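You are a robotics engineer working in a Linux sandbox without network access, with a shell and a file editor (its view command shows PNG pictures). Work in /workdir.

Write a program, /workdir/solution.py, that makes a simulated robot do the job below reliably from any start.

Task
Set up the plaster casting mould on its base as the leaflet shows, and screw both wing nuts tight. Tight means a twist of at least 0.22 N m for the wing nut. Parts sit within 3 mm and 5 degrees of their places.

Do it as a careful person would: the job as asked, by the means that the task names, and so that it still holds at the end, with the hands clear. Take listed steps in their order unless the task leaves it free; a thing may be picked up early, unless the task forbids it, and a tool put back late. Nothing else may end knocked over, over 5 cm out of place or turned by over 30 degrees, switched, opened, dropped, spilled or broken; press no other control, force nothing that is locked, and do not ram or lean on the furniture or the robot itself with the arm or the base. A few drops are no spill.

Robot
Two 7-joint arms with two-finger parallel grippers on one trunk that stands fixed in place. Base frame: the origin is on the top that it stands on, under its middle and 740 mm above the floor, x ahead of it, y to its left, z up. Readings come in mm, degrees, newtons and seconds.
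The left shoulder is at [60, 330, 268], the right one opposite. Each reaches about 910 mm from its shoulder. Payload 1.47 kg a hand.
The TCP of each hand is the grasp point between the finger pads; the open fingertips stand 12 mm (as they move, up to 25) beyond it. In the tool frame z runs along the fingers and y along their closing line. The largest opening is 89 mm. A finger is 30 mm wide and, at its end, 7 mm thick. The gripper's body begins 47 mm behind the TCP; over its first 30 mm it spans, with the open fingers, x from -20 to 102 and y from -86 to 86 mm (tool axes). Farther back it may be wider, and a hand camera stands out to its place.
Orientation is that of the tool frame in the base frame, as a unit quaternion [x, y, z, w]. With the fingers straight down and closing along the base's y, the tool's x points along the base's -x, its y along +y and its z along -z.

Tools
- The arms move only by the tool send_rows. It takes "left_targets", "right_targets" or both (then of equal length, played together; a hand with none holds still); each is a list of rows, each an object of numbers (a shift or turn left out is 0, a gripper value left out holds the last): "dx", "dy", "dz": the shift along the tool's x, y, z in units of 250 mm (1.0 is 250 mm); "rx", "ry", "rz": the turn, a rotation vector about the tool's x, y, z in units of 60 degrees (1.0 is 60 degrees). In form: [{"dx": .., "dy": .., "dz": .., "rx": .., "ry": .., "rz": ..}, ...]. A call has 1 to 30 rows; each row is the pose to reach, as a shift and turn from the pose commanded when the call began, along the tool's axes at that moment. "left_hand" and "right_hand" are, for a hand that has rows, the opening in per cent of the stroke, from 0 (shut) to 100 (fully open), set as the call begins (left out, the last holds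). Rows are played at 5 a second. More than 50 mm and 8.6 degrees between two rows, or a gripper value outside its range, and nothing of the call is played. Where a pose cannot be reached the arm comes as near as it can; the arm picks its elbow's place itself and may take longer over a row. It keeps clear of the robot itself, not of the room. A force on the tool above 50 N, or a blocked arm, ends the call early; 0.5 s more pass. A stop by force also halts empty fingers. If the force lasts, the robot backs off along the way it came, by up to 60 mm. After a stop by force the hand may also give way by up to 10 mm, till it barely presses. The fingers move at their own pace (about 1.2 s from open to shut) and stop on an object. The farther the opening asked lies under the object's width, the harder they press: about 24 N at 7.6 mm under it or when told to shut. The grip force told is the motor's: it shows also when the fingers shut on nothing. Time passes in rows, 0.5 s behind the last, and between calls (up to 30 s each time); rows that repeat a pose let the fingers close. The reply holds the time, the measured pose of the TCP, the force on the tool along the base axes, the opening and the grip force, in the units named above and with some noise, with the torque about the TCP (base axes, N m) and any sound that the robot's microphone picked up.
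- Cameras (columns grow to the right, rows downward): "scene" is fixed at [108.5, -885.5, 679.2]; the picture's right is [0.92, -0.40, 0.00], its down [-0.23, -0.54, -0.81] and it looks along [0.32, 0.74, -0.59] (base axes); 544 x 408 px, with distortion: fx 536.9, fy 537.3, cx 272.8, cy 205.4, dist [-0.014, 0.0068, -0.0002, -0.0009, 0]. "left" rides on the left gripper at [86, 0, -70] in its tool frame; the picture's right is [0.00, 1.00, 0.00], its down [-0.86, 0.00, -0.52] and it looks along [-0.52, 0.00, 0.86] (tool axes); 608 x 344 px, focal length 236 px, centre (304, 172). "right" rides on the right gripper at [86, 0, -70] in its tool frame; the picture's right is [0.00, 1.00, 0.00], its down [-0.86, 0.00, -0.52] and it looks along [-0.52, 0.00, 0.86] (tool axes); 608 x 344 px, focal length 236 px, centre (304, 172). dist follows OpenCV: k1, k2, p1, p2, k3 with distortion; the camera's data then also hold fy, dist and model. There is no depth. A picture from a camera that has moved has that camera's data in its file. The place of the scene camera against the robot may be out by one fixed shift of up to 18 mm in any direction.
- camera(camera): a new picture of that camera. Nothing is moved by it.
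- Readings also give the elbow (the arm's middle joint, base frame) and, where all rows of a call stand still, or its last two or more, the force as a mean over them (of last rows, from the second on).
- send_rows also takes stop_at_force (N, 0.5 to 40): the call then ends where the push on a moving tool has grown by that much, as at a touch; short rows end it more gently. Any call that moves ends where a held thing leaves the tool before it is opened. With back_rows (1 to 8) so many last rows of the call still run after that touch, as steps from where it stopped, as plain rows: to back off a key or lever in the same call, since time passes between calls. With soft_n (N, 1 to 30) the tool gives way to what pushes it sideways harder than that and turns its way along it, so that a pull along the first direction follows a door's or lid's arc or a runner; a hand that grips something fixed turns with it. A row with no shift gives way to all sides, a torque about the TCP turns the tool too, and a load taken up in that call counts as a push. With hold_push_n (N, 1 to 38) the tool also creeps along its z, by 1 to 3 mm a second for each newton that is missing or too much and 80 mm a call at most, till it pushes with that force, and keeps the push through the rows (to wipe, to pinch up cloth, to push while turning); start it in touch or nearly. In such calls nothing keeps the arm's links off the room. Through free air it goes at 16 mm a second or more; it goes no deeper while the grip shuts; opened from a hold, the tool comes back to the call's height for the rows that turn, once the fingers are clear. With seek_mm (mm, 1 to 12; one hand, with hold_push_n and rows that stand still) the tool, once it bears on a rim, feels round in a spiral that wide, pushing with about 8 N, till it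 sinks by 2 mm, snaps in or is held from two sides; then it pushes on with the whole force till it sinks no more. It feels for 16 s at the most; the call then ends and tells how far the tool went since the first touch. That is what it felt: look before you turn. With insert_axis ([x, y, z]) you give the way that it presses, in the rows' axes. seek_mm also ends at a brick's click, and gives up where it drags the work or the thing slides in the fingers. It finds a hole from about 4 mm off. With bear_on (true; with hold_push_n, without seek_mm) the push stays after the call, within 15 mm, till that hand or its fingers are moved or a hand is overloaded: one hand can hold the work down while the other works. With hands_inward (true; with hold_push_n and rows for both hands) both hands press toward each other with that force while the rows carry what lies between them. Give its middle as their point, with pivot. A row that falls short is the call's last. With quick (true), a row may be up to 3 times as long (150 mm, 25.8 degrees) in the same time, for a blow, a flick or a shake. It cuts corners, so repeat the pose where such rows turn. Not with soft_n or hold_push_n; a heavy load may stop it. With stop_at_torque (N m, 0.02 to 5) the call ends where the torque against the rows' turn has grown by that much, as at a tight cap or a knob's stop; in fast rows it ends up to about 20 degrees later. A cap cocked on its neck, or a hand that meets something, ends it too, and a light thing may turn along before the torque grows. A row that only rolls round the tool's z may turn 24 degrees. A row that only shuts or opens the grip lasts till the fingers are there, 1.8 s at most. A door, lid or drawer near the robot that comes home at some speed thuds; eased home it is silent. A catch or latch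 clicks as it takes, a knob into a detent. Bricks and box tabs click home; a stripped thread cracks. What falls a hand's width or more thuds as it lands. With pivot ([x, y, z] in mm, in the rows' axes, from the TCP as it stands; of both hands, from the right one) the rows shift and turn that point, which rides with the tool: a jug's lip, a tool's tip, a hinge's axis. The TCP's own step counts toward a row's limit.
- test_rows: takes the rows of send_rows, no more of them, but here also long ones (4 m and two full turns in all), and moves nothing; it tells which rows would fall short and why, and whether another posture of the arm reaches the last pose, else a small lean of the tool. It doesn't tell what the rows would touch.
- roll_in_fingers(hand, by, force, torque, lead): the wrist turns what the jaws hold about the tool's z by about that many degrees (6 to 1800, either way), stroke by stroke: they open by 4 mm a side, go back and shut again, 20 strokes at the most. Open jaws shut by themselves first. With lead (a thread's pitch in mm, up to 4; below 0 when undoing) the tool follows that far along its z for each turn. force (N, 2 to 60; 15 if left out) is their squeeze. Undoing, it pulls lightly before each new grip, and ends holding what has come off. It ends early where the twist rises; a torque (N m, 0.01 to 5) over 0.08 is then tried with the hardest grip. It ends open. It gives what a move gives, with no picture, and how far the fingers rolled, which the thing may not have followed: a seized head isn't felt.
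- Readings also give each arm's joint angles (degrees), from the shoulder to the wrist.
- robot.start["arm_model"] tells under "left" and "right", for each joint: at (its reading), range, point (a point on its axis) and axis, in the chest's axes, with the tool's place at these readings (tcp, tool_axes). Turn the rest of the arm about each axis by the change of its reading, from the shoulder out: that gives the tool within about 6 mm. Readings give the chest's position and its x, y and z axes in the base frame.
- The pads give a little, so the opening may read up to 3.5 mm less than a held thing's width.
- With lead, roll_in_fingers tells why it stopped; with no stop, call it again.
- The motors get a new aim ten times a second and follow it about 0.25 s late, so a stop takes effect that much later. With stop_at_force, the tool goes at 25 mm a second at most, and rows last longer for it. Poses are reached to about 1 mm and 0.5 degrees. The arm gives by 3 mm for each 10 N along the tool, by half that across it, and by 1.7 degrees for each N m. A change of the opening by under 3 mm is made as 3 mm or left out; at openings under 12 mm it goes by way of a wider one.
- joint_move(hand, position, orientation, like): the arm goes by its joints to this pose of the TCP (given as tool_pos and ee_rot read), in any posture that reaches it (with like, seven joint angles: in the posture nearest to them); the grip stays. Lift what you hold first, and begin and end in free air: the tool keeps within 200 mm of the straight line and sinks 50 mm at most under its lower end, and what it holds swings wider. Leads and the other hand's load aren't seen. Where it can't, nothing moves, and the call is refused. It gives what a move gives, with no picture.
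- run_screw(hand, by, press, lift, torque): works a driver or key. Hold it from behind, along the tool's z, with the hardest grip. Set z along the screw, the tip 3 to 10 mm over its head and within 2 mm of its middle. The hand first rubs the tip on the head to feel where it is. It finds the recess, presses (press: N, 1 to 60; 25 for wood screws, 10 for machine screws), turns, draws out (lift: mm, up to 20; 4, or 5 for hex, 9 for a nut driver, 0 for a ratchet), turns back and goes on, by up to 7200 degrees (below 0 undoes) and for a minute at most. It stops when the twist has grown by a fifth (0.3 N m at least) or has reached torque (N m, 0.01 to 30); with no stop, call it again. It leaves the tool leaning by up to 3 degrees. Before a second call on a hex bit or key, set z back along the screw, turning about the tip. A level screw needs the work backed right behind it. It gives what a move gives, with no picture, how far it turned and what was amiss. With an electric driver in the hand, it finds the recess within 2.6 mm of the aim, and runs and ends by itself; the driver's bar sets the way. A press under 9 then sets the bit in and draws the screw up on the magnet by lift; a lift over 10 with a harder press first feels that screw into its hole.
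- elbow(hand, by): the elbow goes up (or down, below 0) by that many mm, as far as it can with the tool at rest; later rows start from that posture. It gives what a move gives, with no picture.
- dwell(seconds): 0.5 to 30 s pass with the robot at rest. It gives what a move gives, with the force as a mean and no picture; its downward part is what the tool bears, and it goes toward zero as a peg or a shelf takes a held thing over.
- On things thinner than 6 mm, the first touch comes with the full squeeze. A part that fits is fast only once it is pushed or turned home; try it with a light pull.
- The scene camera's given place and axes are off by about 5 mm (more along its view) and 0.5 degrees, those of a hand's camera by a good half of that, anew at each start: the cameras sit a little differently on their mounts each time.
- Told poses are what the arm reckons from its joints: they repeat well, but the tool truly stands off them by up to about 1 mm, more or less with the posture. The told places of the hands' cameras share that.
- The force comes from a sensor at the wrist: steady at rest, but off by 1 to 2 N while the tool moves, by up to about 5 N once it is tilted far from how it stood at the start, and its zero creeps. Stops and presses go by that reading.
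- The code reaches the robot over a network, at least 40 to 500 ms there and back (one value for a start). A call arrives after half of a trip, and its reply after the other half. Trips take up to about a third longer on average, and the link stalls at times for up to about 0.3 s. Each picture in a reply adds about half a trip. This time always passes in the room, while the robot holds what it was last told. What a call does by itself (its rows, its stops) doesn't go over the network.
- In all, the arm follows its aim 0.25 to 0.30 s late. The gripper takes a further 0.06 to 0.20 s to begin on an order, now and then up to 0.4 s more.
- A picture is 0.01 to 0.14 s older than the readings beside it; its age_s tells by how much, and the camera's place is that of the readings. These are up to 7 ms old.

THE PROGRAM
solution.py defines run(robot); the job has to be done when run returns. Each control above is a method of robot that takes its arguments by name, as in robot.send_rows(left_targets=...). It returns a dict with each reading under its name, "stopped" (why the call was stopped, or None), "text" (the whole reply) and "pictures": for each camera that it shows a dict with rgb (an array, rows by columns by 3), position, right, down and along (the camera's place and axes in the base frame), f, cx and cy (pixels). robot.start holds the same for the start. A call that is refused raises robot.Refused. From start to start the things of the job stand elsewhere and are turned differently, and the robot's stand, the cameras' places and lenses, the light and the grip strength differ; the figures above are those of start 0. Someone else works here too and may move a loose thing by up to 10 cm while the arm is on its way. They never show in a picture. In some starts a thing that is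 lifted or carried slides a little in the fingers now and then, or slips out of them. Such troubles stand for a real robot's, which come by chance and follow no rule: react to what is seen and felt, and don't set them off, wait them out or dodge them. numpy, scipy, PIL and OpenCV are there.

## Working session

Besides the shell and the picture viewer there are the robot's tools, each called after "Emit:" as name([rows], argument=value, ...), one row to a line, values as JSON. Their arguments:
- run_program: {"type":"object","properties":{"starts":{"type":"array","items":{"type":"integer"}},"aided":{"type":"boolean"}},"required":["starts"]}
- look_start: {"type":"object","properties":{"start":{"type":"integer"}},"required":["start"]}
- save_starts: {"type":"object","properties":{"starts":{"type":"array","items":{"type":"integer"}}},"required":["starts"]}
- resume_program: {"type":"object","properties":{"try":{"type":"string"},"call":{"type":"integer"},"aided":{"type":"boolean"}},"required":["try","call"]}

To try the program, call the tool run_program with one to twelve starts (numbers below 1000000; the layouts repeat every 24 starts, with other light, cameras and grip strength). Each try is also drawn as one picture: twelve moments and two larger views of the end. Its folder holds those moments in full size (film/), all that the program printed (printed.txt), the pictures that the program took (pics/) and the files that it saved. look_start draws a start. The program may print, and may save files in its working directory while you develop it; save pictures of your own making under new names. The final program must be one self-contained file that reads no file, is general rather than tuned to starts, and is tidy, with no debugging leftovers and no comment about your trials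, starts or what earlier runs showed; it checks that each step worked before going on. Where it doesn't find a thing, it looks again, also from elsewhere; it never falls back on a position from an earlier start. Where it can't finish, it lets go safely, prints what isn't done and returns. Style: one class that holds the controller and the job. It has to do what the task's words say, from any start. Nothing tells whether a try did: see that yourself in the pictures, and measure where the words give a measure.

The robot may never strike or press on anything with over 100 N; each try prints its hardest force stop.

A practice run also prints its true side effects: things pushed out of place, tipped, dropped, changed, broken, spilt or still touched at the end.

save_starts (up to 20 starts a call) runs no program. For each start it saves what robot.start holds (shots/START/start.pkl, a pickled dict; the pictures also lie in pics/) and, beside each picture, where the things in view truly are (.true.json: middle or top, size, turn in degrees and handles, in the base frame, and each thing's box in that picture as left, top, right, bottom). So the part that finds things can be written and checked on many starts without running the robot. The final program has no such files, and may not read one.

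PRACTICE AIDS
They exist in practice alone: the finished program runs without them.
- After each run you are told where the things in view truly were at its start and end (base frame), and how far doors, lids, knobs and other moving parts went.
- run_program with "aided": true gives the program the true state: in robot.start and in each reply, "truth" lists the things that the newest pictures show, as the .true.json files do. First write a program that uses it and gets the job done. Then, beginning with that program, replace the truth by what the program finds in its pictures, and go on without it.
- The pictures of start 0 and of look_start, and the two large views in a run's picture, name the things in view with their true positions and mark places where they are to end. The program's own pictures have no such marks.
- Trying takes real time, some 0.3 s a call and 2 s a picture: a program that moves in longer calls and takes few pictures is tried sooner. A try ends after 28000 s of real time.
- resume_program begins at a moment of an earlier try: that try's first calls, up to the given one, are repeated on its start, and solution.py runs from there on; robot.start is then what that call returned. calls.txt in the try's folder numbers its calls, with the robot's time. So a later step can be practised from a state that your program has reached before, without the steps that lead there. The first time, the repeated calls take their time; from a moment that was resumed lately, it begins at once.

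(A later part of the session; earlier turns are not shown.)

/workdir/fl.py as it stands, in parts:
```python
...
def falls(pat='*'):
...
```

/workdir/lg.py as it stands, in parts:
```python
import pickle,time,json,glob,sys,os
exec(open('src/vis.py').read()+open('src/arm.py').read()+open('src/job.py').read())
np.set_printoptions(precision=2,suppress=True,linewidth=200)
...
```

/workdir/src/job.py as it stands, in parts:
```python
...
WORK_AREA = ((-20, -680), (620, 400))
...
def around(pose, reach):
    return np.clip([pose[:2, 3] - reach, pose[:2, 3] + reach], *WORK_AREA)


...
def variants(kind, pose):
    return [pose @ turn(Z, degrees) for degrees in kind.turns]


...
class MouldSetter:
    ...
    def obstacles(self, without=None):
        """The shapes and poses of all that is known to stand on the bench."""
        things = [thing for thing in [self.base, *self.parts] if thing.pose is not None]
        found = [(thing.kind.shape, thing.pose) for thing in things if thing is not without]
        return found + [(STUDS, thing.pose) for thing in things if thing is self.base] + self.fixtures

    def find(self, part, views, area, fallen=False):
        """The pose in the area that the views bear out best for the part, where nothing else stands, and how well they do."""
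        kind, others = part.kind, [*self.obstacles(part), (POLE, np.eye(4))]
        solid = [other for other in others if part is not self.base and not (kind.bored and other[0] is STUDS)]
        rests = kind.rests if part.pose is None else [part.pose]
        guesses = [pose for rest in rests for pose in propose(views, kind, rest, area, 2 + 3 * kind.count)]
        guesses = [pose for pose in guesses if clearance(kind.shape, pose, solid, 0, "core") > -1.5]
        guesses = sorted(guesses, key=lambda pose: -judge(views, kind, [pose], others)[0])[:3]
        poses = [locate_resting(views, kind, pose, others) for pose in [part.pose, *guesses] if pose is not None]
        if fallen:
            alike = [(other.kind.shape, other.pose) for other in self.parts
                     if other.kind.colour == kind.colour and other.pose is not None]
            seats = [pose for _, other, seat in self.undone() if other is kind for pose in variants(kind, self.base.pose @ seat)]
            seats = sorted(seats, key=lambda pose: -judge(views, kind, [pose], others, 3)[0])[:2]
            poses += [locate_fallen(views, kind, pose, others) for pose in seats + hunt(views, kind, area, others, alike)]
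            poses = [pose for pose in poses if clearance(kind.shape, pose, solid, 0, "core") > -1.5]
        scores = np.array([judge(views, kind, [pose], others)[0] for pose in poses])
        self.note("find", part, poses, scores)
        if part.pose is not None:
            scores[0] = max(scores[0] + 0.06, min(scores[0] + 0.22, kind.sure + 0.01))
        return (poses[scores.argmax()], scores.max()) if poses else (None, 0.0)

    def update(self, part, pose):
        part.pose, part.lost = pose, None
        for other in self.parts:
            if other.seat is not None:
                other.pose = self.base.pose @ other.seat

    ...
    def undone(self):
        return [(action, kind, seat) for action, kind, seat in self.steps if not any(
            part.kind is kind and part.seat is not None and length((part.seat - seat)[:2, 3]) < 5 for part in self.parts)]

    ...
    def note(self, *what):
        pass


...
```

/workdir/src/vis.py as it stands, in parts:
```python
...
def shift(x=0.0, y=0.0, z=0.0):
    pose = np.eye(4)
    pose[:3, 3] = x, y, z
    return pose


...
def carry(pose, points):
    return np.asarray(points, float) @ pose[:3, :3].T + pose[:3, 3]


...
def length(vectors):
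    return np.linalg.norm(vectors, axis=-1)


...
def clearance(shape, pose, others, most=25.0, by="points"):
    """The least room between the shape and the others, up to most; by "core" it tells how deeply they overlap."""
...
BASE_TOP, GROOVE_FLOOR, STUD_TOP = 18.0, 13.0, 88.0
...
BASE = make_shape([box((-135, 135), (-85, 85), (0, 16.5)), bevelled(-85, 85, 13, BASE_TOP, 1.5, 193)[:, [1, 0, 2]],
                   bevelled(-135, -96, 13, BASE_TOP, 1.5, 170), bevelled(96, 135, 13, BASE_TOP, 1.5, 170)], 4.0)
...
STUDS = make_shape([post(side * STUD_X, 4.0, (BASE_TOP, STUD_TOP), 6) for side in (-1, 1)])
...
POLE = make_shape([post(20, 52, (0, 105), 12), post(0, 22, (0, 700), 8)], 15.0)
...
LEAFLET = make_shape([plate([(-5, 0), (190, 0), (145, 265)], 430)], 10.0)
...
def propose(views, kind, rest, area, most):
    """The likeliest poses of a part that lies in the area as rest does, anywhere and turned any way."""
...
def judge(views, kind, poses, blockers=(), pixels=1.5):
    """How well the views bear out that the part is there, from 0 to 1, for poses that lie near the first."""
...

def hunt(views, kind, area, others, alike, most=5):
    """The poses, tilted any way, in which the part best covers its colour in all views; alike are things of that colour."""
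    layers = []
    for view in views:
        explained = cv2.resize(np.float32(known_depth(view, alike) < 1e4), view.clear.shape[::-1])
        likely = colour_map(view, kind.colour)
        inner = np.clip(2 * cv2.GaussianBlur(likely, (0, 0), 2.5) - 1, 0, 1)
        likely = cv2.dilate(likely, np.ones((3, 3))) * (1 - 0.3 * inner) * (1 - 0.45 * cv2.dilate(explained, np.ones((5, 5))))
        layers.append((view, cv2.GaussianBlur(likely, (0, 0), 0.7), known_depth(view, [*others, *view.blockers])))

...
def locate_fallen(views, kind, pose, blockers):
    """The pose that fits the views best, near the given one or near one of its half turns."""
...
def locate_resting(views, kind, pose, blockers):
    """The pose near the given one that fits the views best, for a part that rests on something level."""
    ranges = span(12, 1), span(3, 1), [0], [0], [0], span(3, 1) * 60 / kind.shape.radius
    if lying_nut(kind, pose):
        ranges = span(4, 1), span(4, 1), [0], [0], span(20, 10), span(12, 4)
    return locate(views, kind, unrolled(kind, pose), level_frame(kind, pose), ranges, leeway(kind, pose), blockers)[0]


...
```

View /workdir/v/a.png

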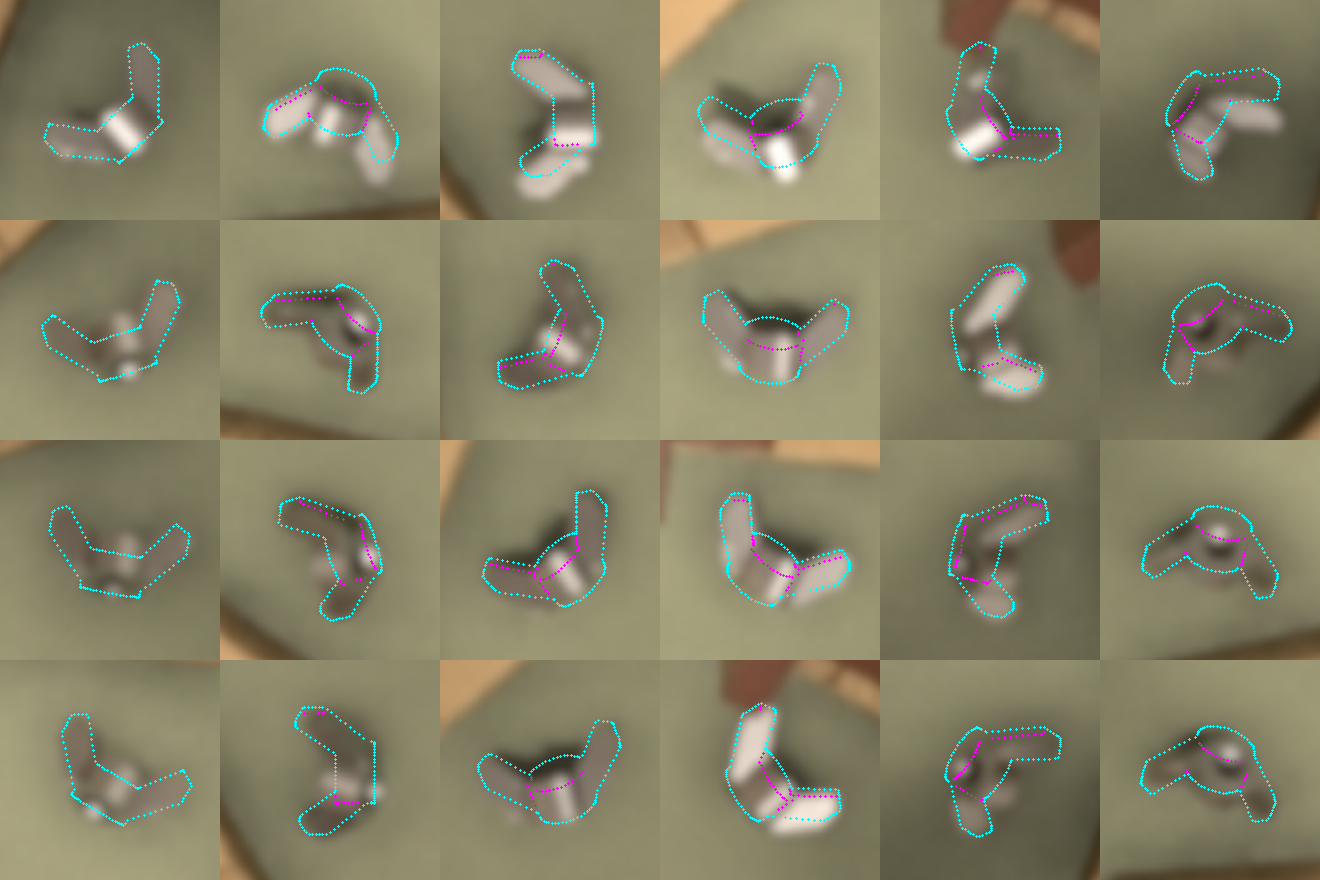

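```bash
cd /workdir && export OMP_NUM_THREADS=1 OPENBLAS_NUM_THREADS=1; python - <<'E'
j=open('src/job.py').read()
a=j.index("    def find(self, part, views, area, fallen=False):"); b=j.index("    def update(self, part, pose):")
j=j[:a]+'''    def can_lie(self, part, pose):
        """Whether the part could lie there: on the bench or on something, and not inside anything."""
        kind, others = part.kind, [other for other in self.obstacles(part) if not (part.kind.bored and other[0] is STUDS)]
        sunk = [(shape, shift(z=GROOVE_FLOOR - BASE_TOP) @ place if shape is BASE else place) for shape, place in others]
        lowest = carry(pose, kind.shape.corners)[:, 2].min()
        borne = lowest < 8 or clearance(kind.shape, pose, [other for other in self.obstacles(part) if other[0] is not LEAFLET]) < 3
        return part is self.base or lowest > -4 and borne and clearance(kind.shape, pose, [*sunk, (POLE, np.eye(4))], 0, "core") > -1.5

    def fallen_poses(self, part, views, area, others):
        """Poses, tilted any way, that the part may have come to lie in."""
        kind = part.kind
        alike = [(other.kind.shape, other.pose) for other in self.parts if other.kind.colour == kind.colour and other.pose is not None]
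        seats = [pose for _, other, seat in self.undone() if other is kind for pose in variants(kind, self.base.pose @ seat)]
        seeds = sorted(seats, key=lambda pose: -judge(views, kind, [pose], others, 3)[0])[:2]
        seeds += [part.lost] if part.lost is not None and self.can_lie(part, part.lost) else []
        seeds += hunt(views, kind, area, others, alike, partial(self.can_lie, part))
        return seeds[:2] + [locate_fallen(views, kind, pose, others) for pose in seeds]

    def find(self, part, views, area, fallen=False):
        """The pose in the area that the views bear out best for the part, and how well they do."""
        kind, others = part.kind, [*self.obstacles(part), (POLE, np.eye(4))]
        rests = kind.rests if part.pose is None else [part.pose]
        guesses = [pose for rest in rests for pose in propose(views, kind, rest, area, 2 + 3 * kind.count)]
        guesses = [pose for pose in guesses if self.can_lie(part, pose)]
        guesses = sorted(guesses, key=lambda pose: -judge(views, kind, [pose], others)[0])[:3]
        poses = [locate_resting(views, kind, pose, others) for pose in [part.pose, *guesses] if pose is not None]
        if fallen:
            poses = [pose for pose in poses + self.fallen_poses(part, views, area, others) if self.can_lie(part, pose)]
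        scores = np.array([judge(views, kind, [pose], others)[0] for pose in poses])
        self.note("find", part, poses, scores)
        if part.pose is not None:
            scores[0] = max(scores[0] + 0.06, min(scores[0] + 0.22, kind.sure + 0.01))
        return (poses[scores.argmax()], scores.max()) if poses else (None, 0.0)

'''+j[b:]
open('src/job.py','w').write(j)
v=open('src/vis.py').read()
v=v.replace('''def hunt(views, kind, area, others, alike, most=5):
    """The poses, tilted any way, in which the part best covers its colour in all views; alike are things of that colour."""''','''def hunt(views, kind, area, others, alike, possible, most=5):
    """The possible poses, tilted any way, in which the part best covers its colour; alike are things of that colour."""''')
open('src/vis.py','w').write(v)
E
cat > t75.py <<'E'
from fl import *
for pat in sys.argv[1:]:
  for r in falls(pat):
    t0=time.time(); sc=[]; r.job.note=lambda w,p,poses,scores: sc.append((poses,scores))
    pose,score=r.job.find(r.part,r.views,WORK_AREA if r.point is None else around(shift(*r.point),170),True)
    P,S=sc[0]; k=r.part.kind; out=[]; seen=[]
    for i in np.argsort(-S):
        c=carry(P[i],k.shape.middle)
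        if any(length(c-s)<8 for s in seen) or len(seen)>2: continue
        seen.append(c); e=min([length(c-t['centre']) for t in r.truth]+[999])
        out.append('%s%s %.2f/%.2f'%('*%.1f'%e if e<8 else '',c.round().astype(int),S[i],judge(r.job.overview,k,[P[i]],[(POLE,np.eye(4))])[0]))
    print(r.name[4:],k.name[:4],'S' if r.point is None else '',' '.join(out),'%.0fs'%(time.time()-t0),flush=True)
E
(timeout 560 python t75.py "028*" "033_start11*" > /tmp/a.txt 2>&1 &); timeout 560 python t75.py "033_start126*"; sleep 30; cat /tmp/a.txt
```

```text
start126_089 pink  *0.4[210 -90  31] 0.90/0.10 [214 -77  28] 0.32/0.20 12s
start126_521 wing  *0.8[ 273 -200    8] 0.74/0.02 [  98 -282   10] 0.46/0.46 [114 -11  83] 0.42/0.32 16s
start126_543 wing  *1.3[ 273 -199    7] 0.61/0.03 [ 105 -367   13] 0.52/0.51 [ 102 -289   11] 0.51/0.58 15s
start126_558 wing S *1.6[ 273 -199    8] 0.58/0.03 [258 293  10] 0.56/0.61 [258 348  10] 0.51/0.48 14s
start126_566 wing  *2.2[ 271 -199    7] 0.71/0.05 [119 -10  88] 0.00/0.27 7s
start126_578 wing  *1.5[ 273 -199    7] 0.60/0.03 [ 103 -372   10] 0.47/0.52 [ 118 -343   10] 0.45/0.56 16s
start126_592 wing S *1.4[ 273 -199    8] 0.64/0.03 [257 293  10] 0.54/0.56 [321 346  10] 0.50/0.52 14s
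start126_598 wing  [118 -10  88] 0.00/0.28 *2.6[ 273 -199    9] 0.00/0.03 6s
start126_619 wing  [118 -10  88] 0.00/0.27 7s
start126_634 wing S *2.1[ 274 -199    8] 0.58/0.02 [320 347  10] 0.51/0.51 [257 347  10] 0.51/0.43 14s
start126_646 wing  [ 102 -372   14] 0.54/0.54 *1.8[ 274 -198    8] 0.48/0.03 [ 113 -316    8] 0.47/0.53 14s
start126_654 wing  [118 -10  88] 0.00/0.27 7s
start103_156 end   *1.0[ 290 -396   28] 0.79/0.51 [ 310 -396   28] 0.47/0.45 [ 273 -396   28] 0.47/0.53 21s
start106_127 long  *1.4[ 473 -309   20] 0.84/0.36 [ 329 -314   38] 0.13/0.21 18s
start111_251 end   *0.8[ 292 -135   40] 0.79/0.12 19s
start111_576 wing  *1.0[264  -5  10] 0.76/0.03 [ 337 -137   88] 0.27/0.25 16s
start112_142 long  *1.0[ 225 -171   37] 0.81/0.16 [ 253 -173   31] 0.39/0.13 21s
start112_204 end   *0.7[ 291 -304   27] 0.83/0.56 [ 299 -304   28] 0.55/0.52 [ 274 -305   28] 0.48/0.61 21s
start113_223 wing  *0.4[344 -82   8] 0.80/0.16 [ 266 -431   87] 0.50/0.40 14s
start113_246 wing  *1.1[430 139   8] 0.80/0.02 [ 280 -205   87] 0.56/0.36 [319 148  10] 0.48/0.46 14s
start124_379 wing  *1.0[201 -16  10] 0.75/0.03 [  97 -116   80] 0.38/0.22 [  98 -120   89] 0.27/0.15 16s
start126_066 pink  *0.9[315 193   9] 0.90/0.19 [298 206   9] 0.50/0.22 [332 180   9] 0.49/0.11 12s
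```

```bash
cd /workdir && wc -l src/*.py && cat src/vis.py
```

```text
   63 src/arm.py
    1 src/cfg.py
   28 src/dev.py
  902 src/job.py
   84 src/main.py
    8 src/main_survey.py
  650 src/vis.py
   24 src/x_nut.py
   38 src/x_reach.py
 1798 total
"""Sets up the plaster casting mould as its leaflet shows and screws both wing nuts tight.

Lengths are in mm, angles in degrees, poses are 4 x 4 matrices in the base frame.
"""
from collections import Counter
from contextlib import suppress
from functools import lru_cache, partial
from types import SimpleNamespace as Record

import cv2
import numpy as np
from scipy.spatial import ConvexHull
from scipy.spatial.transform import Rotation

X, Y, Z = np.eye(3)


# ---------------------------------------------------------------- poses

def shift(x=0.0, y=0.0, z=0.0):
    pose = np.eye(4)
    pose[:3, 3] = x, y, z
    return pose


def turn(axis, degrees):
    pose = np.eye(4)
    pose[:3, :3] = cv2.Rodrigues(np.radians(degrees) * np.asarray(axis, float))[0]
    return pose


def nudge(step):
    """The pose for a shift (first three numbers) and a rotation vector (last three); for rows of those, as many poses."""
    pose = np.tile(np.eye(4), (*step.shape[:-1], 1, 1))
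    pose[..., :3, 3], pose[..., :3, :3] = step[..., :3], Rotation.from_rotvec(step[..., 3:], degrees=True).as_matrix()
    return pose


def step_of(pose):
    return np.r_[pose[:3, 3], Rotation.from_matrix(pose[:3, :3]).as_rotvec(degrees=True)]


def inverse(pose):
    return np.linalg.inv(pose)


def carry(pose, points):
    return np.asarray(points, float) @ pose[:3, :3].T + pose[:3, 3]


def heading(pose):
    return np.degrees(np.arctan2(pose[1, 0], pose[0, 0]))


def wrap(degrees, period=360.0):
    return (degrees + period / 2) % period - period / 2


def length(vectors):
    return np.linalg.norm(vectors, axis=-1)


def unit(vectors):
    return vectors / (length(vectors)[..., None] + 1e-12)


# ---------------------------------------------------------------- shapes, as unions of convex solids

def box(x, y, z):
    return np.array([[a, b, c] for a in x for b in y for c in z], float)


def plate(outline, thickness):
    return np.array([[x, side * thickness / 2, z] for x, z in outline for side in (-1, 1)], float)


def post(x, radius, z, sides=16):
    angles = np.arange(sides) * 2 * np.pi / sides
    return np.array([[x + radius * np.cos(a), radius * np.sin(a), c] for a in angles for c in z])


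def bevelled(x0, x1, z0, z1, bevel, thickness):
    """A plate with its two corners at z1 cut off."""
    below = z1 - bevel * np.sign(z1 - z0)
    return plate([(x0, z0), (x1, z0), (x1, below), (x1 - bevel, z1), (x0 + bevel, z1), (x0, below)], thickness)


def make_shape(solids, spacing=3.0):
    """The faces of each solid, points spread along all edges, and points well inside."""
    faces, points, along, core = [], [], [], []
    for corners in solids:
        hull, first = ConvexHull(corners), len(points)
        faces.append(np.unique(hull.equations.round(5), axis=0))
        for i, neighbours in enumerate(hull.neighbors):
            for k, j in enumerate(neighbours):
                if i < j and hull.equations[i, :3] @ hull.equations[j, :3] < 0.999:
                    a, b = corners[np.delete(hull.simplices[i], k)]
                    count = max(1, round(min(length(b - a) / spacing, 2.5 * length(b - a) ** 0.5)))
                    points += [a + (b - a) * (n + 0.5) / count for n in range(count)]
                    along += [unit(b - a)] * count
        core += [(point + corners.mean(0)) / 2 for point in points[first::3]]
    corners = np.vstack(solids)
    middle = (corners.min(0) + corners.max(0)) / 2
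    return Record(faces=faces, corners=corners, points=np.array(points), along=np.array(along), core=np.array(core),
                  middle=middle, radius=length(corners - middle).max())


def cast(shape, eye, targets):
    """Where the rays from eye to the targets first meet the shape (1 is at the target), and its normal there."""
    rays = targets - eye
    first, normal = np.full(len(rays), np.inf), np.zeros((len(rays), 3))
    for faces in shape.faces:
        slope = rays @ faces[:, :3].T + 1e-12
        reach = -(faces[:, :3] @ eye + faces[:, 3]) / slope
        entering = np.where(slope < 0, reach, -np.inf)
        enter = entering.max(1)
        hit = (enter < np.where(slope > 0, reach, np.inf).min(1)) & (enter > 0) & (enter < first)
        first[hit] = enter[hit]
        normal[hit] = faces[entering[hit].argmax(1), :3]
    return first, normal


def depth_in(shape, points):
    """How deep each point lies in the shape; below zero outside it."""
    return np.max([-(points @ faces[:, :3].T + faces[:, 3]).max(1) for faces in shape.faces], axis=0)


def clearance(shape, pose, others, most=25.0, by="points"):
    """The least room between the shape and the others, up to most; by "core" it tells how deeply they overlap."""
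    for other, place in others:
        relative = inverse(pose) @ place
        if length(carry(relative, other.middle) - shape.middle) < shape.radius + other.radius + most:
            for solid, points in ((shape, carry(relative, getattr(other, by))),
                                  (other, carry(inverse(relative), getattr(shape, by)))):
                near = ((points > solid.corners.min(0) - most) & (points < solid.corners.max(0) + most)).all(1)
                if near.any():
                    most = min(most, -depth_in(solid, points[near]).max())
                if most < -2:
                    return most
    return most


def visible_edges(shape, eye, up, margin):
    """Edge points seen from eye: the way out across each, whether it is on the outline or a top face, and its weight."""
    seen = (1 - cast(shape, eye, shape.points)[0]) * length(shape.points - eye) < 0.3
    points, spread = shape.points[seen], np.cross(shape.along[seen], unit(shape.points[seen] - eye))
    offsets = np.array([-margin, -0.1, 0.1, margin])[:, None, None]
    reach, normal = cast(shape, eye, (points + offsets * unit(spread)).reshape(-1, 3))
    reach, normal = np.minimum(reach.reshape(4, -1), 9.0), normal.reshape(4, -1, 3)
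    hit, step = reach < 9, abs(np.diff(reach, axis=0)) * length(points - eye) > 3
    outline = (hit[1] != hit[2]) & (hit[0] == hit[1]) & (hit[2] == hit[3])
    alike = (normal[:-1] * normal[1:]).sum(2)
    crease = hit.all(0) & ((alike[1] < 0.8) | step[1]) & (alike[0] > 0.9) & (alike[2] > 0.9)
    level = np.where(hit[1:3], normal[1:3] @ up, -2)
    across = unit(spread) * np.where(level[0] >= level[1], 1, -1)[:, None]
    return [values[outline | crease] for values in (points, across, outline, level.max(0) > 0.8, length(spread))]


# ---------------------------------------------------------------- the parts; each has its origin under its middle

BASE_TOP, GROOVE_FLOOR, STUD_TOP = 18.0, 13.0, 88.0
STUD_X, GROOVE_Y, NOTCH_X = 113.0, 58.2, 70.5
FRAME_TOP, CLAMP_TOP, HUB_HEIGHT, RACK_FLOOR = 62.0, 72.0, 10.0, 6.0
WING = [(7.5, 1.0), (18.0, 12.5), (18.0, 18.0), (14.3, 20.0), (6.5, 10.0)]

BASE = make_shape([box((-135, 135), (-85, 85), (0, 16.5)), bevelled(-85, 85, 13, BASE_TOP, 1.5, 193)[:, [1, 0, 2]],
                   bevelled(-135, -96, 13, BASE_TOP, 1.5, 170), bevelled(96, 135, 13, BASE_TOP, 1.5, 170)], 4.0)
SEAMS = np.array([(x, y, BASE_TOP - 0.7) for x in (-95.3, 95.3) for y in range(-80, 81, 4) if abs(abs(y) - 29) < 21 or abs(y) > 66])
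STUDS = make_shape([post(side * STUD_X, 4.0, (BASE_TOP, STUD_TOP), 6) for side in (-1, 1)])
MOULD, SQUEEZED_MOULD = (make_shape([box((-65, 65), (-half, half), (0, 19))], 2.0) for half in (24, 23.25))
LONG_BOARD = make_shape([box((-95, 95), (-4.5, 4.5), (0, 27))] + [
    bevelled(a, b, 26, 49, 2, 9) for a, b in ((-95, -75.7), (-65.3, 65.3), (75.7, 95))], 1.5)
END_BOARD = make_shape([box((-80, 80), (-4.5, 4.5), (22, 44))] + [
    bevelled(a, b, 23, 0, 2, 9) for a, b in ((-80, -63.4), (-53, -5.2), (5.2, 53), (63.4, 80))], 1.5)
CLAMP = make_shape([box((-14, 14), (-12, 12), (0, 45)), box((-14, 46), (-12, 12), (44, 54))], 1.5)
NUT = make_shape([post(0, 8.0, (0, HUB_HEIGHT))] + [
    plate([(side * r, h) for r, h in WING], 3.5) for side in (-1, 1)], 1.0)
RACK = make_shape([box((-64, 64), (5.5 * side, 20 * side), (0, 16)) for side in (-1, 1)], 8.0)
POLE = make_shape([post(20, 52, (0, 105), 12), post(0, 22, (0, 700), 8)], 15.0)
OWN_COLUMN = make_shape([post(0, 63, (0, 12)), post(0, 52, (0, 600), 12)], 15.0)
OTHER_ARM = make_shape([post(0, 125, (0, 600), 12)], 15.0)
FOREARM = make_shape([post(0, 85, (-75, 200), 8)], 15.0)
WORK_SPACE = make_shape([box((-135, 135), (-85, 85), (10, 120))], 15.0)
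LEAFLET = make_shape([plate([(-5, 0), (190, 0), (145, 265)], 430)], 10.0)

# Colour ranges against the bench's green: log(red / green), log(blue / green), blue plus half of red, brightness.
ANY = (-9.0, 9.0)
VARNISH = ((0.16, 0.68), ANY, (0.14, 0.36), (0.35, 1.5))
COLOURS = {
    "bench": [((-0.12, 0.09), (-0.20, 0.11), ANY, (0.15, 1.9))],
    "wood": [((0.12, 0.38), (-0.50, 0.09), ANY, (0.30, 3.0))],
    "pink": [((0.27, 0.75), (0.07, 0.45), (0.32, 9.0), (0.45, 3.0))],
    "blue": [((-0.90, -0.10), (0.22, 0.90), ANY, (0.25, 3.0))],
    "varnish": [VARNISH],
    "brown": [VARNISH, ((0.33, 0.95), (-0.60, 0.10), ANY, (0.10, 0.90))],
    "yellow": [((0.12, 0.60), (-4.0, -0.50), ANY, (0.40, 3.0)), ((0.12, 0.40), (-0.60, -0.25), ANY, (1.2, 3.0))],
    "steel": [((-0.05, 0.22), (0.09, 0.42), ANY, (0.25, 3.0))],
    "white": [((0.02, 0.22), (0.03, 0.35), ANY, (1.00, 3.0))],
}


# ---------------------------------------------------------------- the hand, in the tool's axes

FULL_GAP = 89.0


def fingertip(gap):
    """How far the fingertips stand beyond the TCP; their linkage swings them out as they close."""
    return np.sqrt(55.0 ** 2 - (gap / 2 - 9) ** 2) - 30.0


def finger_solids(gap, grow=0.0):
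    tip, inner, solids = fingertip(gap), gap / 2, []
    width = (-16 - grow, 16 + grow)
    for side in (-1, 1):
        solids += [box(width, side * np.array([inner - grow, inner + 7 + grow]), (tip - 45, tip + grow)),
                   box(width, side * np.array([inner, inner + 13 + grow]), (tip - 45, tip - 10 + grow)),
                   np.vstack([box(width, side * np.array([inner + 1, inner + 19 + grow]), (tip - 38 + grow,)),
                              box(width, side * np.array([inner + 4, 55 + 0.36 * gap + grow]), (tip - 66, tip - 85))])]
    return solids


FINGER_ENDS = make_shape([box((-14.7, 15), side * (FULL_GAP / 2 + np.array([0.2, 7.6])), (-30, fingertip(FULL_GAP) - 1.4))
                          for side in (-1, 1)], 1.0)


@lru_cache
def hand_shape(gap):
    body = [box((-38, 38), (-56, 56), (-130, -45)), box((-62, 102), (-24, 24), (-130, -66)),
            post(0, 58, (-280, -130), 10)]
    return make_shape(finger_solids(gap) + body, 5.0)


# ---------------------------------------------------------------- pictures

MAP_CELL, GAMMA = 2.0, 2.2


def chroma(rgb):
    logs = np.log(cv2.GaussianBlur(rgb, (0, 0), 0.7) + 4.0)
    return logs[..., 0] - logs[..., 1], logs[..., 2] - logs[..., 1]


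def bench_colour(pictures):
    """The commonest greenish colour, which all other colours are judged against."""
    rgb = np.vstack([picture["rgb"] for picture in pictures]).astype(np.float32)
    red, blue = chroma(rgb)
    chosen = (red < 0.1) & (blue < -0.08) & (red + blue < -0.16) & (rgb[..., 1] > 60)
    for spread in (0.1, 0.06, 0.04):
        chosen = (np.hypot(red - np.median(red[chosen]), blue - np.median(blue[chosen])) < spread) & (rgb[..., 1] > 60)
    return np.median(red[chosen]), np.median(blue[chosen])


def told_pose(picture):
    pose = shift(*picture["position"])
    pose[:3, :3] = Rotation.from_matrix(np.transpose([picture[axis] for axis in ("right", "down", "along")])).as_matrix()
    return pose


def make_view(picture, bench, camera, misfit, gap):
    """camera is the camera's told pose on the tool, misfit its true pose against the told one."""
    told = told_pose(picture)
    tool = told @ inverse(camera)
    rgb = picture["rgb"].astype(np.float32)
    matrix = np.array([[picture["f"], 0, picture["cx"]], [0, picture.get("fy", picture["f"]), picture["cy"]], [0, 0, 1]])
    if "dist" in picture:
        rgb = cv2.undistort(rgb, matrix, np.asarray(picture["dist"], float))
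    red, blue = np.subtract(chroma(rgb), np.float32(bench)[:, None, None])
    fingers = finger_solids(gap, 1.0)
    light = cv2.GaussianBlur(rgb ** GAMMA, (0, 0), 0.6)
    view = Record(light=light, rgb=light ** (1 / GAMMA), told=told, pose=told @ misfit, tool=tool, maps={},
                  focal=matrix[[0, 1], [0, 1]], centre=matrix[:2, 2] - 0.5, clear=np.ones_like(red),
                  tones=(red, blue, blue + red / 2, rgb.max(2) / 118), blockers=[(make_shape(fingers, 50.0), tool)])
    for corners in fingers:
        cv2.fillConvexPoly(view.clear, cv2.convexHull(project(view, carry(tool, corners)).astype(np.int32)), 0.0)
    return view


def colour_map(view, colour):
    """How well each pixel fits the colour, from 0 to 1."""
    if colour not in view.maps:
        inside = [[np.minimum(tone - low, high - tone) / soft
                   for tone, (low, high), soft in zip(view.tones, ranges, (0.08, 0.08, 0.06, 0.1))]
                  for ranges in COLOURS[colour]]
        view.maps[colour] = np.clip(np.min(inside, axis=1).max(0) + 0.5, 0, 1).astype(np.float32)
    return view.maps[colour]


def project(view, points):
    local = (points - view.pose[:3, 3]) @ view.pose[:3, :3]
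    return local[..., :2] / np.maximum(local[..., 2:], 1.0) * view.focal + view.centre


def on_level(view, pixels, height):
    """Where the pixels' rays meet the level plane at that height."""
    rays = np.c_[(pixels - view.centre) / view.focal, np.ones(len(pixels))] @ view.pose[:3, :3].T
    return view.pose[:3, 3] + rays * ((height - view.pose[2, 3]) / np.minimum(rays[:, 2], -0.05))[:, None]


def in_picture(view, pixels, border=2):
    return ((pixels > border) & (pixels < np.array(view.rgb.shape[1::-1]) - 1 - border)).all(-1)


def unblocked(view, points, blockers=()):
    free = in_picture(view, project(view, points))
    for shape, pose in [*view.blockers, *blockers]:
        eye, targets = carry(inverse(pose), view.pose[:3, 3]), carry(inverse(pose), points)
        near = free & (length(np.cross(unit(targets - eye), shape.middle - eye)) < shape.radius)
        if near.any():
            free[near] = cast(shape, eye, targets[near])[0] > 0.998
    return free


def sample(image, pixels):
    pixels = pixels.astype(np.float32)
    return cv2.remap(image, pixels[..., 0], pixels[..., 1], cv2.INTER_LINEAR, borderMode=cv2.BORDER_REPLICATE)


def edges_in_view(view, shape, pose, blockers=()):
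    """The shape's edges that nothing hides from the view; those that run in a rare direction weigh more."""
    eye = carry(inverse(pose), view.pose[:3, 3])
    margin = np.clip(2.0 * length(shape.middle - eye) / view.focal[0], 0.5, 1.6)
    points, across, *more = visible_edges(shape, eye, pose[2, :3], margin)
    sides = carry(pose, np.vstack([points - margin * across, points + margin * across]))
< truncated lines 336-401 >
...     seams = SEAMS[unblocked(view, carry(pose, SEAMS), blockers)]
            across = unit(np.cross(Y, seams - carry(inverse(pose), view.pose[:3, 3])))
            equations.append(edge_equations(view, kind.colour, (seams, across, None, None, 1.0), pose, reach))
    return map(np.concatenate, zip(*equations))


def refine(views, kind, pose, frame, spread, blockers=(), reaches=(3, 3, 2, 1.5, 1.5)):
    """Fits the pose to the pictures' edges; spread tells how far it may well shift along and turn about the frame's axes.

    Also tells how sharply the pictures then show the edges in their places, from 0 to 1."""
    relative = inverse(pose) @ frame
    axes, total = relative[:3, :3], np.zeros(6)
    freedom = np.block([[axes, np.radians(np.cross(relative[:3, 3], axes.T).T)], [0 * axes, axes]]) * spread
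    for reach in reaches:
        errors, weights, sharp, by_part, _ = all_equations(views, kind, pose, blockers, reach)
        slopes = by_part @ freedom
        step = np.linalg.solve(slopes.T @ (slopes * weights[:, None]) + np.eye(6), slopes.T @ (errors * weights) - total)
        total += step
        pose = pose @ nudge(freedom @ step)
    return pose, sharp.sum() / (len(sharp) + 10)


def finger_edges(view):
    """The outline of the open fingers' ends, whose place on the tool is known."""
    edges = visible_edges(FINGER_ENDS, carry(inverse(view.tool), view.pose[:3, 3]), np.zeros(3), 0.8)
    chosen = edges[2] & (edges[0][:, 2] > fingertip(FULL_GAP) - np.where(edges[0][:, 0] > 0, 10, 27))
    return [values[chosen] for values in edges]


def finger_equations(view, reach):
    *fit, by_part, by_camera = edge_equations(view, "bench", finger_edges(view), view.tool, reach)
    return *fit, 0 * by_part, by_camera


def rough_misfit(views):
    """The shift of a camera against its told pose that best explains where its views show the open fingers."""
    shifts = nudge(grid(span(9, 1), span(9, 1), span(18, 2), [0], [0], [0]))
    scores = [match(view, "bench", finger_edges(view), view.pose @ inverse(view.told @ shifts) @ view.tool, 0.8) for view in views]
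    return shifts[np.sum(scores, 0).argmax()]


def calibrate(views, misfit, reaches, base=None):
    """Fits how one camera truly sits against its told pose to its views of the open fingers and, if given, of the base."""
    likely = np.array([10, 10, 1, 0.01, 0.01, 10, 3, 3, 6, 0.3, 0.3, 0.3])
    total = np.r_[np.zeros(6), step_of(misfit)] / likely
    for reach in reaches:
        for view in views:
            view.pose = view.told @ nudge((total * likely)[6:])
        equations = [finger_equations(view, reach) for view in views]
        if base:
            pose = base.pose @ nudge((total * likely)[:6])
            equations.append(all_equations(views, base.kind, pose, [(STUDS, pose)], reach))
        errors, weights, _, by_part, by_camera = map(np.concatenate, zip(*equations))
        slopes = np.c_[by_part, by_camera] * likely
        total += np.linalg.solve(slopes.T @ (slopes * weights[:, None]) + np.eye(12), slopes.T @ (errors * weights) - total)
    return nudge((total * likely)[6:])


def grid(*ranges):
    return np.stack(np.meshgrid(*ranges, indexing="ij"), -1).reshape(-1, len(ranges))


def plan_map(views, colour, height, corner, size):
    """How well the views agree on the colour over a level plane, in cells of MAP_CELL from the corner on."""
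    total, count = np.zeros(size[::-1], np.float32), np.zeros(size[::-1], np.float32)
    for view in views:
        lens = np.array([[view.focal[0], 0, view.centre[0], 0], [0, view.focal[1], view.centre[1], 0], [0, 0, 1, 0]])
        cells = np.array([[MAP_CELL, 0, corner[0]], [0, MAP_CELL, corner[1]], [0, 0, height], [0, 0, 1]])
        seen, likely = (cv2.warpPerspective(image, lens @ inverse(view.pose) @ cells, tuple(size),
                                            flags=cv2.INTER_LINEAR | cv2.WARP_INVERSE_MAP)
                        for image in (view.clear, view.clear * colour_map(view, colour)))
        total, count = total + likely, count + seen
    return total / (count + 0.05)


def template_cells(radius):
    """The places in the plan of a square template's cells."""
    half = int(radius / MAP_CELL)
    return grid(*[np.arange(-half, half + 1.0) * MAP_CELL] * 2)[:, ::-1].reshape(2 * half + 1, -1, 2)


def best_fits(plan, template, yaws, area, most, apart):
    """The level poses in the area at which the template fits best; plan(corner, size) gives the map."""
    half = len(template) // 2
    size = (np.subtract(area[1], area[0]) / MAP_CELL).astype(int) + 2 * half + 1
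    likely = plan(np.array(area[0]) - half * MAP_CELL, size)
    score, best_yaw = np.full(size[::-1] - 2 * half, -1.0), np.zeros(size[::-1] - 2 * half)
    for yaw in yaws:
        turned = cv2.warpAffine(np.float32(template), cv2.getRotationMatrix2D((half, half), -yaw, 1), template.shape)
        fit = cv2.matchTemplate(likely, turned, cv2.TM_CCORR)
        best_yaw[fit > score], score = yaw, np.maximum(fit, score)
    poses = []
    while len(poses) < most and score.max() > 0.15:
        row, column = np.unravel_index(score.argmax(), score.shape)
        poses.append(shift(*np.add(area[0], (column * MAP_CELL, row * MAP_CELL))) @ turn(Z, best_yaw[row, column]))
        cv2.circle(score, (int(column), int(row)), int(apart / MAP_CELL), -1.0, -1)
    return poses


def propose(views, kind, rest, area, most):
    """The likeliest poses of a part that lies in the area as rest does, anywhere and turned any way."""
    rest = shift(*-carry(rest, kind.shape.middle)[:2]) @ rest
    corners = carry(rest, kind.shape.corners)
    cells = template_cells(length(corners[:, :2]).max() + 12)
    heights = np.linspace(corners[:, 2].min() + 1, corners[:, 2].max() - 1.7, 5)
    cuts = [depth_in(kind.shape, carry(inverse(rest), np.insert(cells.reshape(-1, 2), 2, height, 1))) for height in heights]
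    best = np.argmax([(cut > -0.3).sum() * (100 + height) for cut, height in zip(cuts, heights)])
    cut = cuts[best].reshape(len(cells), -1)
    inside, around = cut > -0.3, (cut < -1.5) & (cut > -9)
    symmetric = depth_in(kind.shape, carry(inverse(rest) @ turn(Z, 180), corners)).min() > -1
    yaws = np.linspace(0, 360, 2 * int(np.clip(0.65 * len(cells), 15, 60)), endpoint=False)
    places = best_fits(partial(plan_map, views, kind.top_colour, heights[best]), inside / inside.sum() - around / around.sum(),
                       yaws[:len(yaws) // 2] if symmetric else yaws, area, most, 20)
    return [place @ turn(Z, flip) @ rest for place in places for flip in ((0,) if symmetric else (0, 180))]


def find_leaflets(views):
    """The leaflets lean back from a straight foot, white against the bench, at the far side of the work."""
    def plan(corner, size):
        return plan_map(views, "white", 0, corner, size) - plan_map(views, "bench", 0, corner, size)
    x, y = template_cells(214).transpose(2, 0, 1)
    strip = (abs(x) < 13) & (abs(y) < 210)
    return best_fits(plan, strip * (np.sign(x) + 0.5) / strip.sum() / 2, range(-20, 21, 2), ((380, -560), (680, 640)), 2, 400)


def judge(views, kind, poses, blockers=(), pixels=1.5):
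    """How well the views bear out that the part is there, from 0 to 1, for poses that lie near the first."""
    scores, weights = [np.zeros(len(poses))], [2.0]
    for view in views:
        edges = edges_in_view(view, kind.shape, poses[0], blockers)
        if len(edges[0]) >= 10:
            band = pixels * length(carry(poses[0], edges[0]) - view.pose[:3, 3]).mean() / view.focal[0]
            scores.append(match(view, kind.colour, edges, np.asarray(poses), band))
            weights.append(min(len(edges[0]), 60) / band)
    return np.average(scores, 0, weights)


def locate(views, kind, pose, frame, ranges, spread, blockers=(), starts=3):
    """The sharpest fit, begun from the likeliest of the nudges that the six ranges span in the frame's axes."""
    steps = grid(*ranges)
    poses = frame @ nudge(steps) @ inverse(frame) @ pose
    scale = np.repeat([1, min(kind.shape.radius / 60, 1)], 3)
    steps = steps * scale
    scores, fits = judge(views, kind, [pose, *poses], blockers)[1:] - 0.002 * length(steps), []
    while len(fits) < starts and scores.max() > -1:
        best = scores.argmax()
        fit, sharp = refine(views, kind, poses[best], frame, spread, blockers)
        change = step_of(inverse(frame) @ fit @ inverse(pose) @ frame) * scale
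        fits.append((fit, sharp - 0.004 * length(change)))
        scores[length(steps - steps[best]) < 3] = -1
    return max(fits, key=lambda fit: fit[1])


def known_depth(view, things):
    """For every second pixel, how far ahead the nearest of the things lies."""
    rows, columns = view.clear[::2, ::2].shape
    rays = np.c_[(2 * grid(range(rows), range(columns))[:, ::-1] - view.centre) / view.focal, np.ones(rows * columns)]
    depth = np.full(len(rays), 1e4, np.float32)
    for shape, pose in things:
        eye, targets = carry(inverse(pose), view.pose[:3, 3]), carry(inverse(pose) @ view.pose, rays)
        near = length(np.cross(unit(targets - eye), shape.middle - eye)) < shape.radius
        depth[near] = np.minimum(depth[near], cast(shape, eye, targets[near])[0])
    return depth.reshape(rows, columns)


def hunt(views, kind, area, others, alike, possible, most=5):
    """The possible poses, tilted any way, in which the part best covers its colour; alike are things of that colour."""
    layers = []
    for view in views:
        explained = cv2.resize(np.float32(known_depth(view, alike) < 1e4), view.clear.shape[::-1])
        likely = colour_map(view, kind.colour)
        inner = np.clip(2 * cv2.GaussianBlur(likely, (0, 0), 2.5) - 1, 0, 1)
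        likely = cv2.dilate(likely, np.ones((3, 3))) * (1 - 0.3 * inner) * (1 - 0.45 * cv2.dilate(explained, np.ones((5, 5))))
        layers.append((view, cv2.GaussianBlur(likely, (0, 0), 0.7), known_depth(view, [*others, *view.blockers])))

    def cover(points):
        total, count = 0.0, 0.0
        for view, likely, depth in layers:
            pixels = project(view, points)
            seen = in_picture(view, pixels) & ((points - view.pose[:3, 3]) @ view.pose[:3, 2] < sample(depth, pixels / 2) + 1.5)
            total, count = total + seen * sample(likely, pixels), count + seen
        return ((total + 0.2) / (count + 1) * np.clip(1.5 + points[..., 2] / 4, 0, 1)).mean(1)

    random, shape = np.random.default_rng(0), kind.shape
    outline = (shape.points - shape.middle)[random.permutation(len(shape.points))[:60]]
    places = random.uniform((*area[0], 0), (*area[1], 95), (30000, 10, 3))
    scores = np.concatenate([cover(block[:, None]) for block in places.transpose(1, 0, 2)])
    places = places.transpose(1, 0, 2).reshape(-1, 3)[np.argsort(-scores)[:3000]]
    turns, scores = Rotation.random(len(places), random), np.zeros(len(places))
    for step in np.geomspace(shape.radius / 3, 0.5, 70):
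        size = step * random.uniform(0, 1, (len(places), 1))
        new_places = places + size * random.normal(size=places.shape)
        new_turns = turns * Rotation.from_rotvec(size * random.normal(size=places.shape) / outline.std(0) / 3)
        new_scores = cover(outline @ new_turns.as_matrix().transpose(0, 2, 1) + new_places[:, None])
        both = np.r_[scores, new_scores]
        kept = np.arange(len(scores)) + len(scores) * (new_scores > scores)
        kept = kept[np.argsort(-both[kept])[:int(0.96 * len(kept)) + 10]]
        places, turns, scores = np.r_[places, new_places][kept], Rotation.concatenate([turns, new_turns])[kept], both[kept]
    poses = []
    for place, rotation in zip(places, turns):
        pose = nudge(np.r_[place, rotation.as_rotvec(degrees=True)]) @ shift(*-shape.middle)
        points = carry(pose, shape.core)
        if len(poses) < most and all((depth_in(shape, carry(inverse(other), points)) > 0).mean() < 0.75 for other in poses):
            poses.append(pose)
    return poses


def locate_fallen(views, kind, pose, blockers):
    """The pose that fits the views best, near the given one or near one of its half turns."""
    random, middle = np.random.default_rng(0), shift(*kind.shape.middle)
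    spread = kind.shape.points.var(0)
    scale = np.r_[1, 1, 1, np.degrees(1 / np.sqrt(spread.sum() - spread))]
    for pixels in np.geomspace(min(kind.shape.radius / 7, 6), 1.5, 6):
        for _ in range(2):
            steps = random.normal(size=(150, 6)) * scale * pixels * 0.7
            scores = judge(views, kind, [pose, *pose @ middle @ nudge(steps) @ inverse(middle)], blockers, pixels)[1:]
            pose = pose @ middle @ nudge(steps[np.argsort(-scores)[:12]].mean(0)) @ inverse(middle)
        turned = [pose @ middle @ turn(axis, 180) @ inverse(middle) for axis in (0 * X, X, Y, Z)]
        pose = max(turned, key=lambda pose: judge(views, kind, [pose], blockers, pixels)[0])
    return refine(views, kind, pose, pose @ middle, (5, 5, 5, 10, 10, 10), blockers)[0]


def span(most, step):
    return np.arange(-most, most + step / 2, step)


def level_frame(kind, pose):
    return shift(*carry(pose, kind.shape.middle)) @ turn(Z, heading(pose))


def lying_nut(kind, pose):
    return kind.shape is NUT and pose[2, 2] < 0.6 and abs(pose[2, 0]) < 0.5


def unrolled(kind, pose):
    """A lying nut may have rolled onto one wing; this is its pose with the wings level."""
    return pose @ turn(Z, -np.degrees(np.arctan(pose[2, 0] / (pose[2, 1] + 1e-9)))) if lying_nut(kind, pose) else pose


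def leeway(kind, pose):
    """How far a resting part may well be from where it is thought to be, along and about its level axes."""
    return 10, 10, 0.1, 0.05, 10 if lying_nut(kind, pose) else 0.05, 10


def locate_resting(views, kind, pose, blockers):
    """The pose near the given one that fits the views best, for a part that rests on something level."""
    ranges = span(12, 1), span(3, 1), [0], [0], [0], span(3, 1) * 60 / kind.shape.radius
    if lying_nut(kind, pose):
        ranges = span(4, 1), span(4, 1), [0], [0], span(20, 10), span(12, 4)
    return locate(views, kind, unrolled(kind, pose), level_frame(kind, pose), ranges, leeway(kind, pose), blockers)[0]


def locate_held(view, kind, pose, width):
    """The pose of a part between the fingers; it is taken to have slid down only where the picture clearly says so."""
    kind = Record(colour=kind.colour, shape=SQUEEZED_MOULD if kind.shape is MOULD else kind.shape)
    pads = view.tool @ shift(z=fingertip(width) - 8)
    pose, sharp = locate([view], kind, pose, pads, (span(2, 0.5), span(1.5, 0.3), [0], [0], [0], span(1, 0.5)),
                         (2, 1, 0.3, 0.05, 0.2, 0.5), starts=1)
    slid, sharper = locate([view], kind, pose, pads, (span(12, 0.8), [0], np.arange(-2, 13, 2), [0], span(18, 2), [0]),
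                           (10, 1, 10, 0.05, 10, 0.5), starts=5)
    return slid if sharper > sharp + 0.11 and carry(slid, kind.shape.middle)[2] < carry(pose, kind.shape.middle)[2] + 0.3 else pose
```

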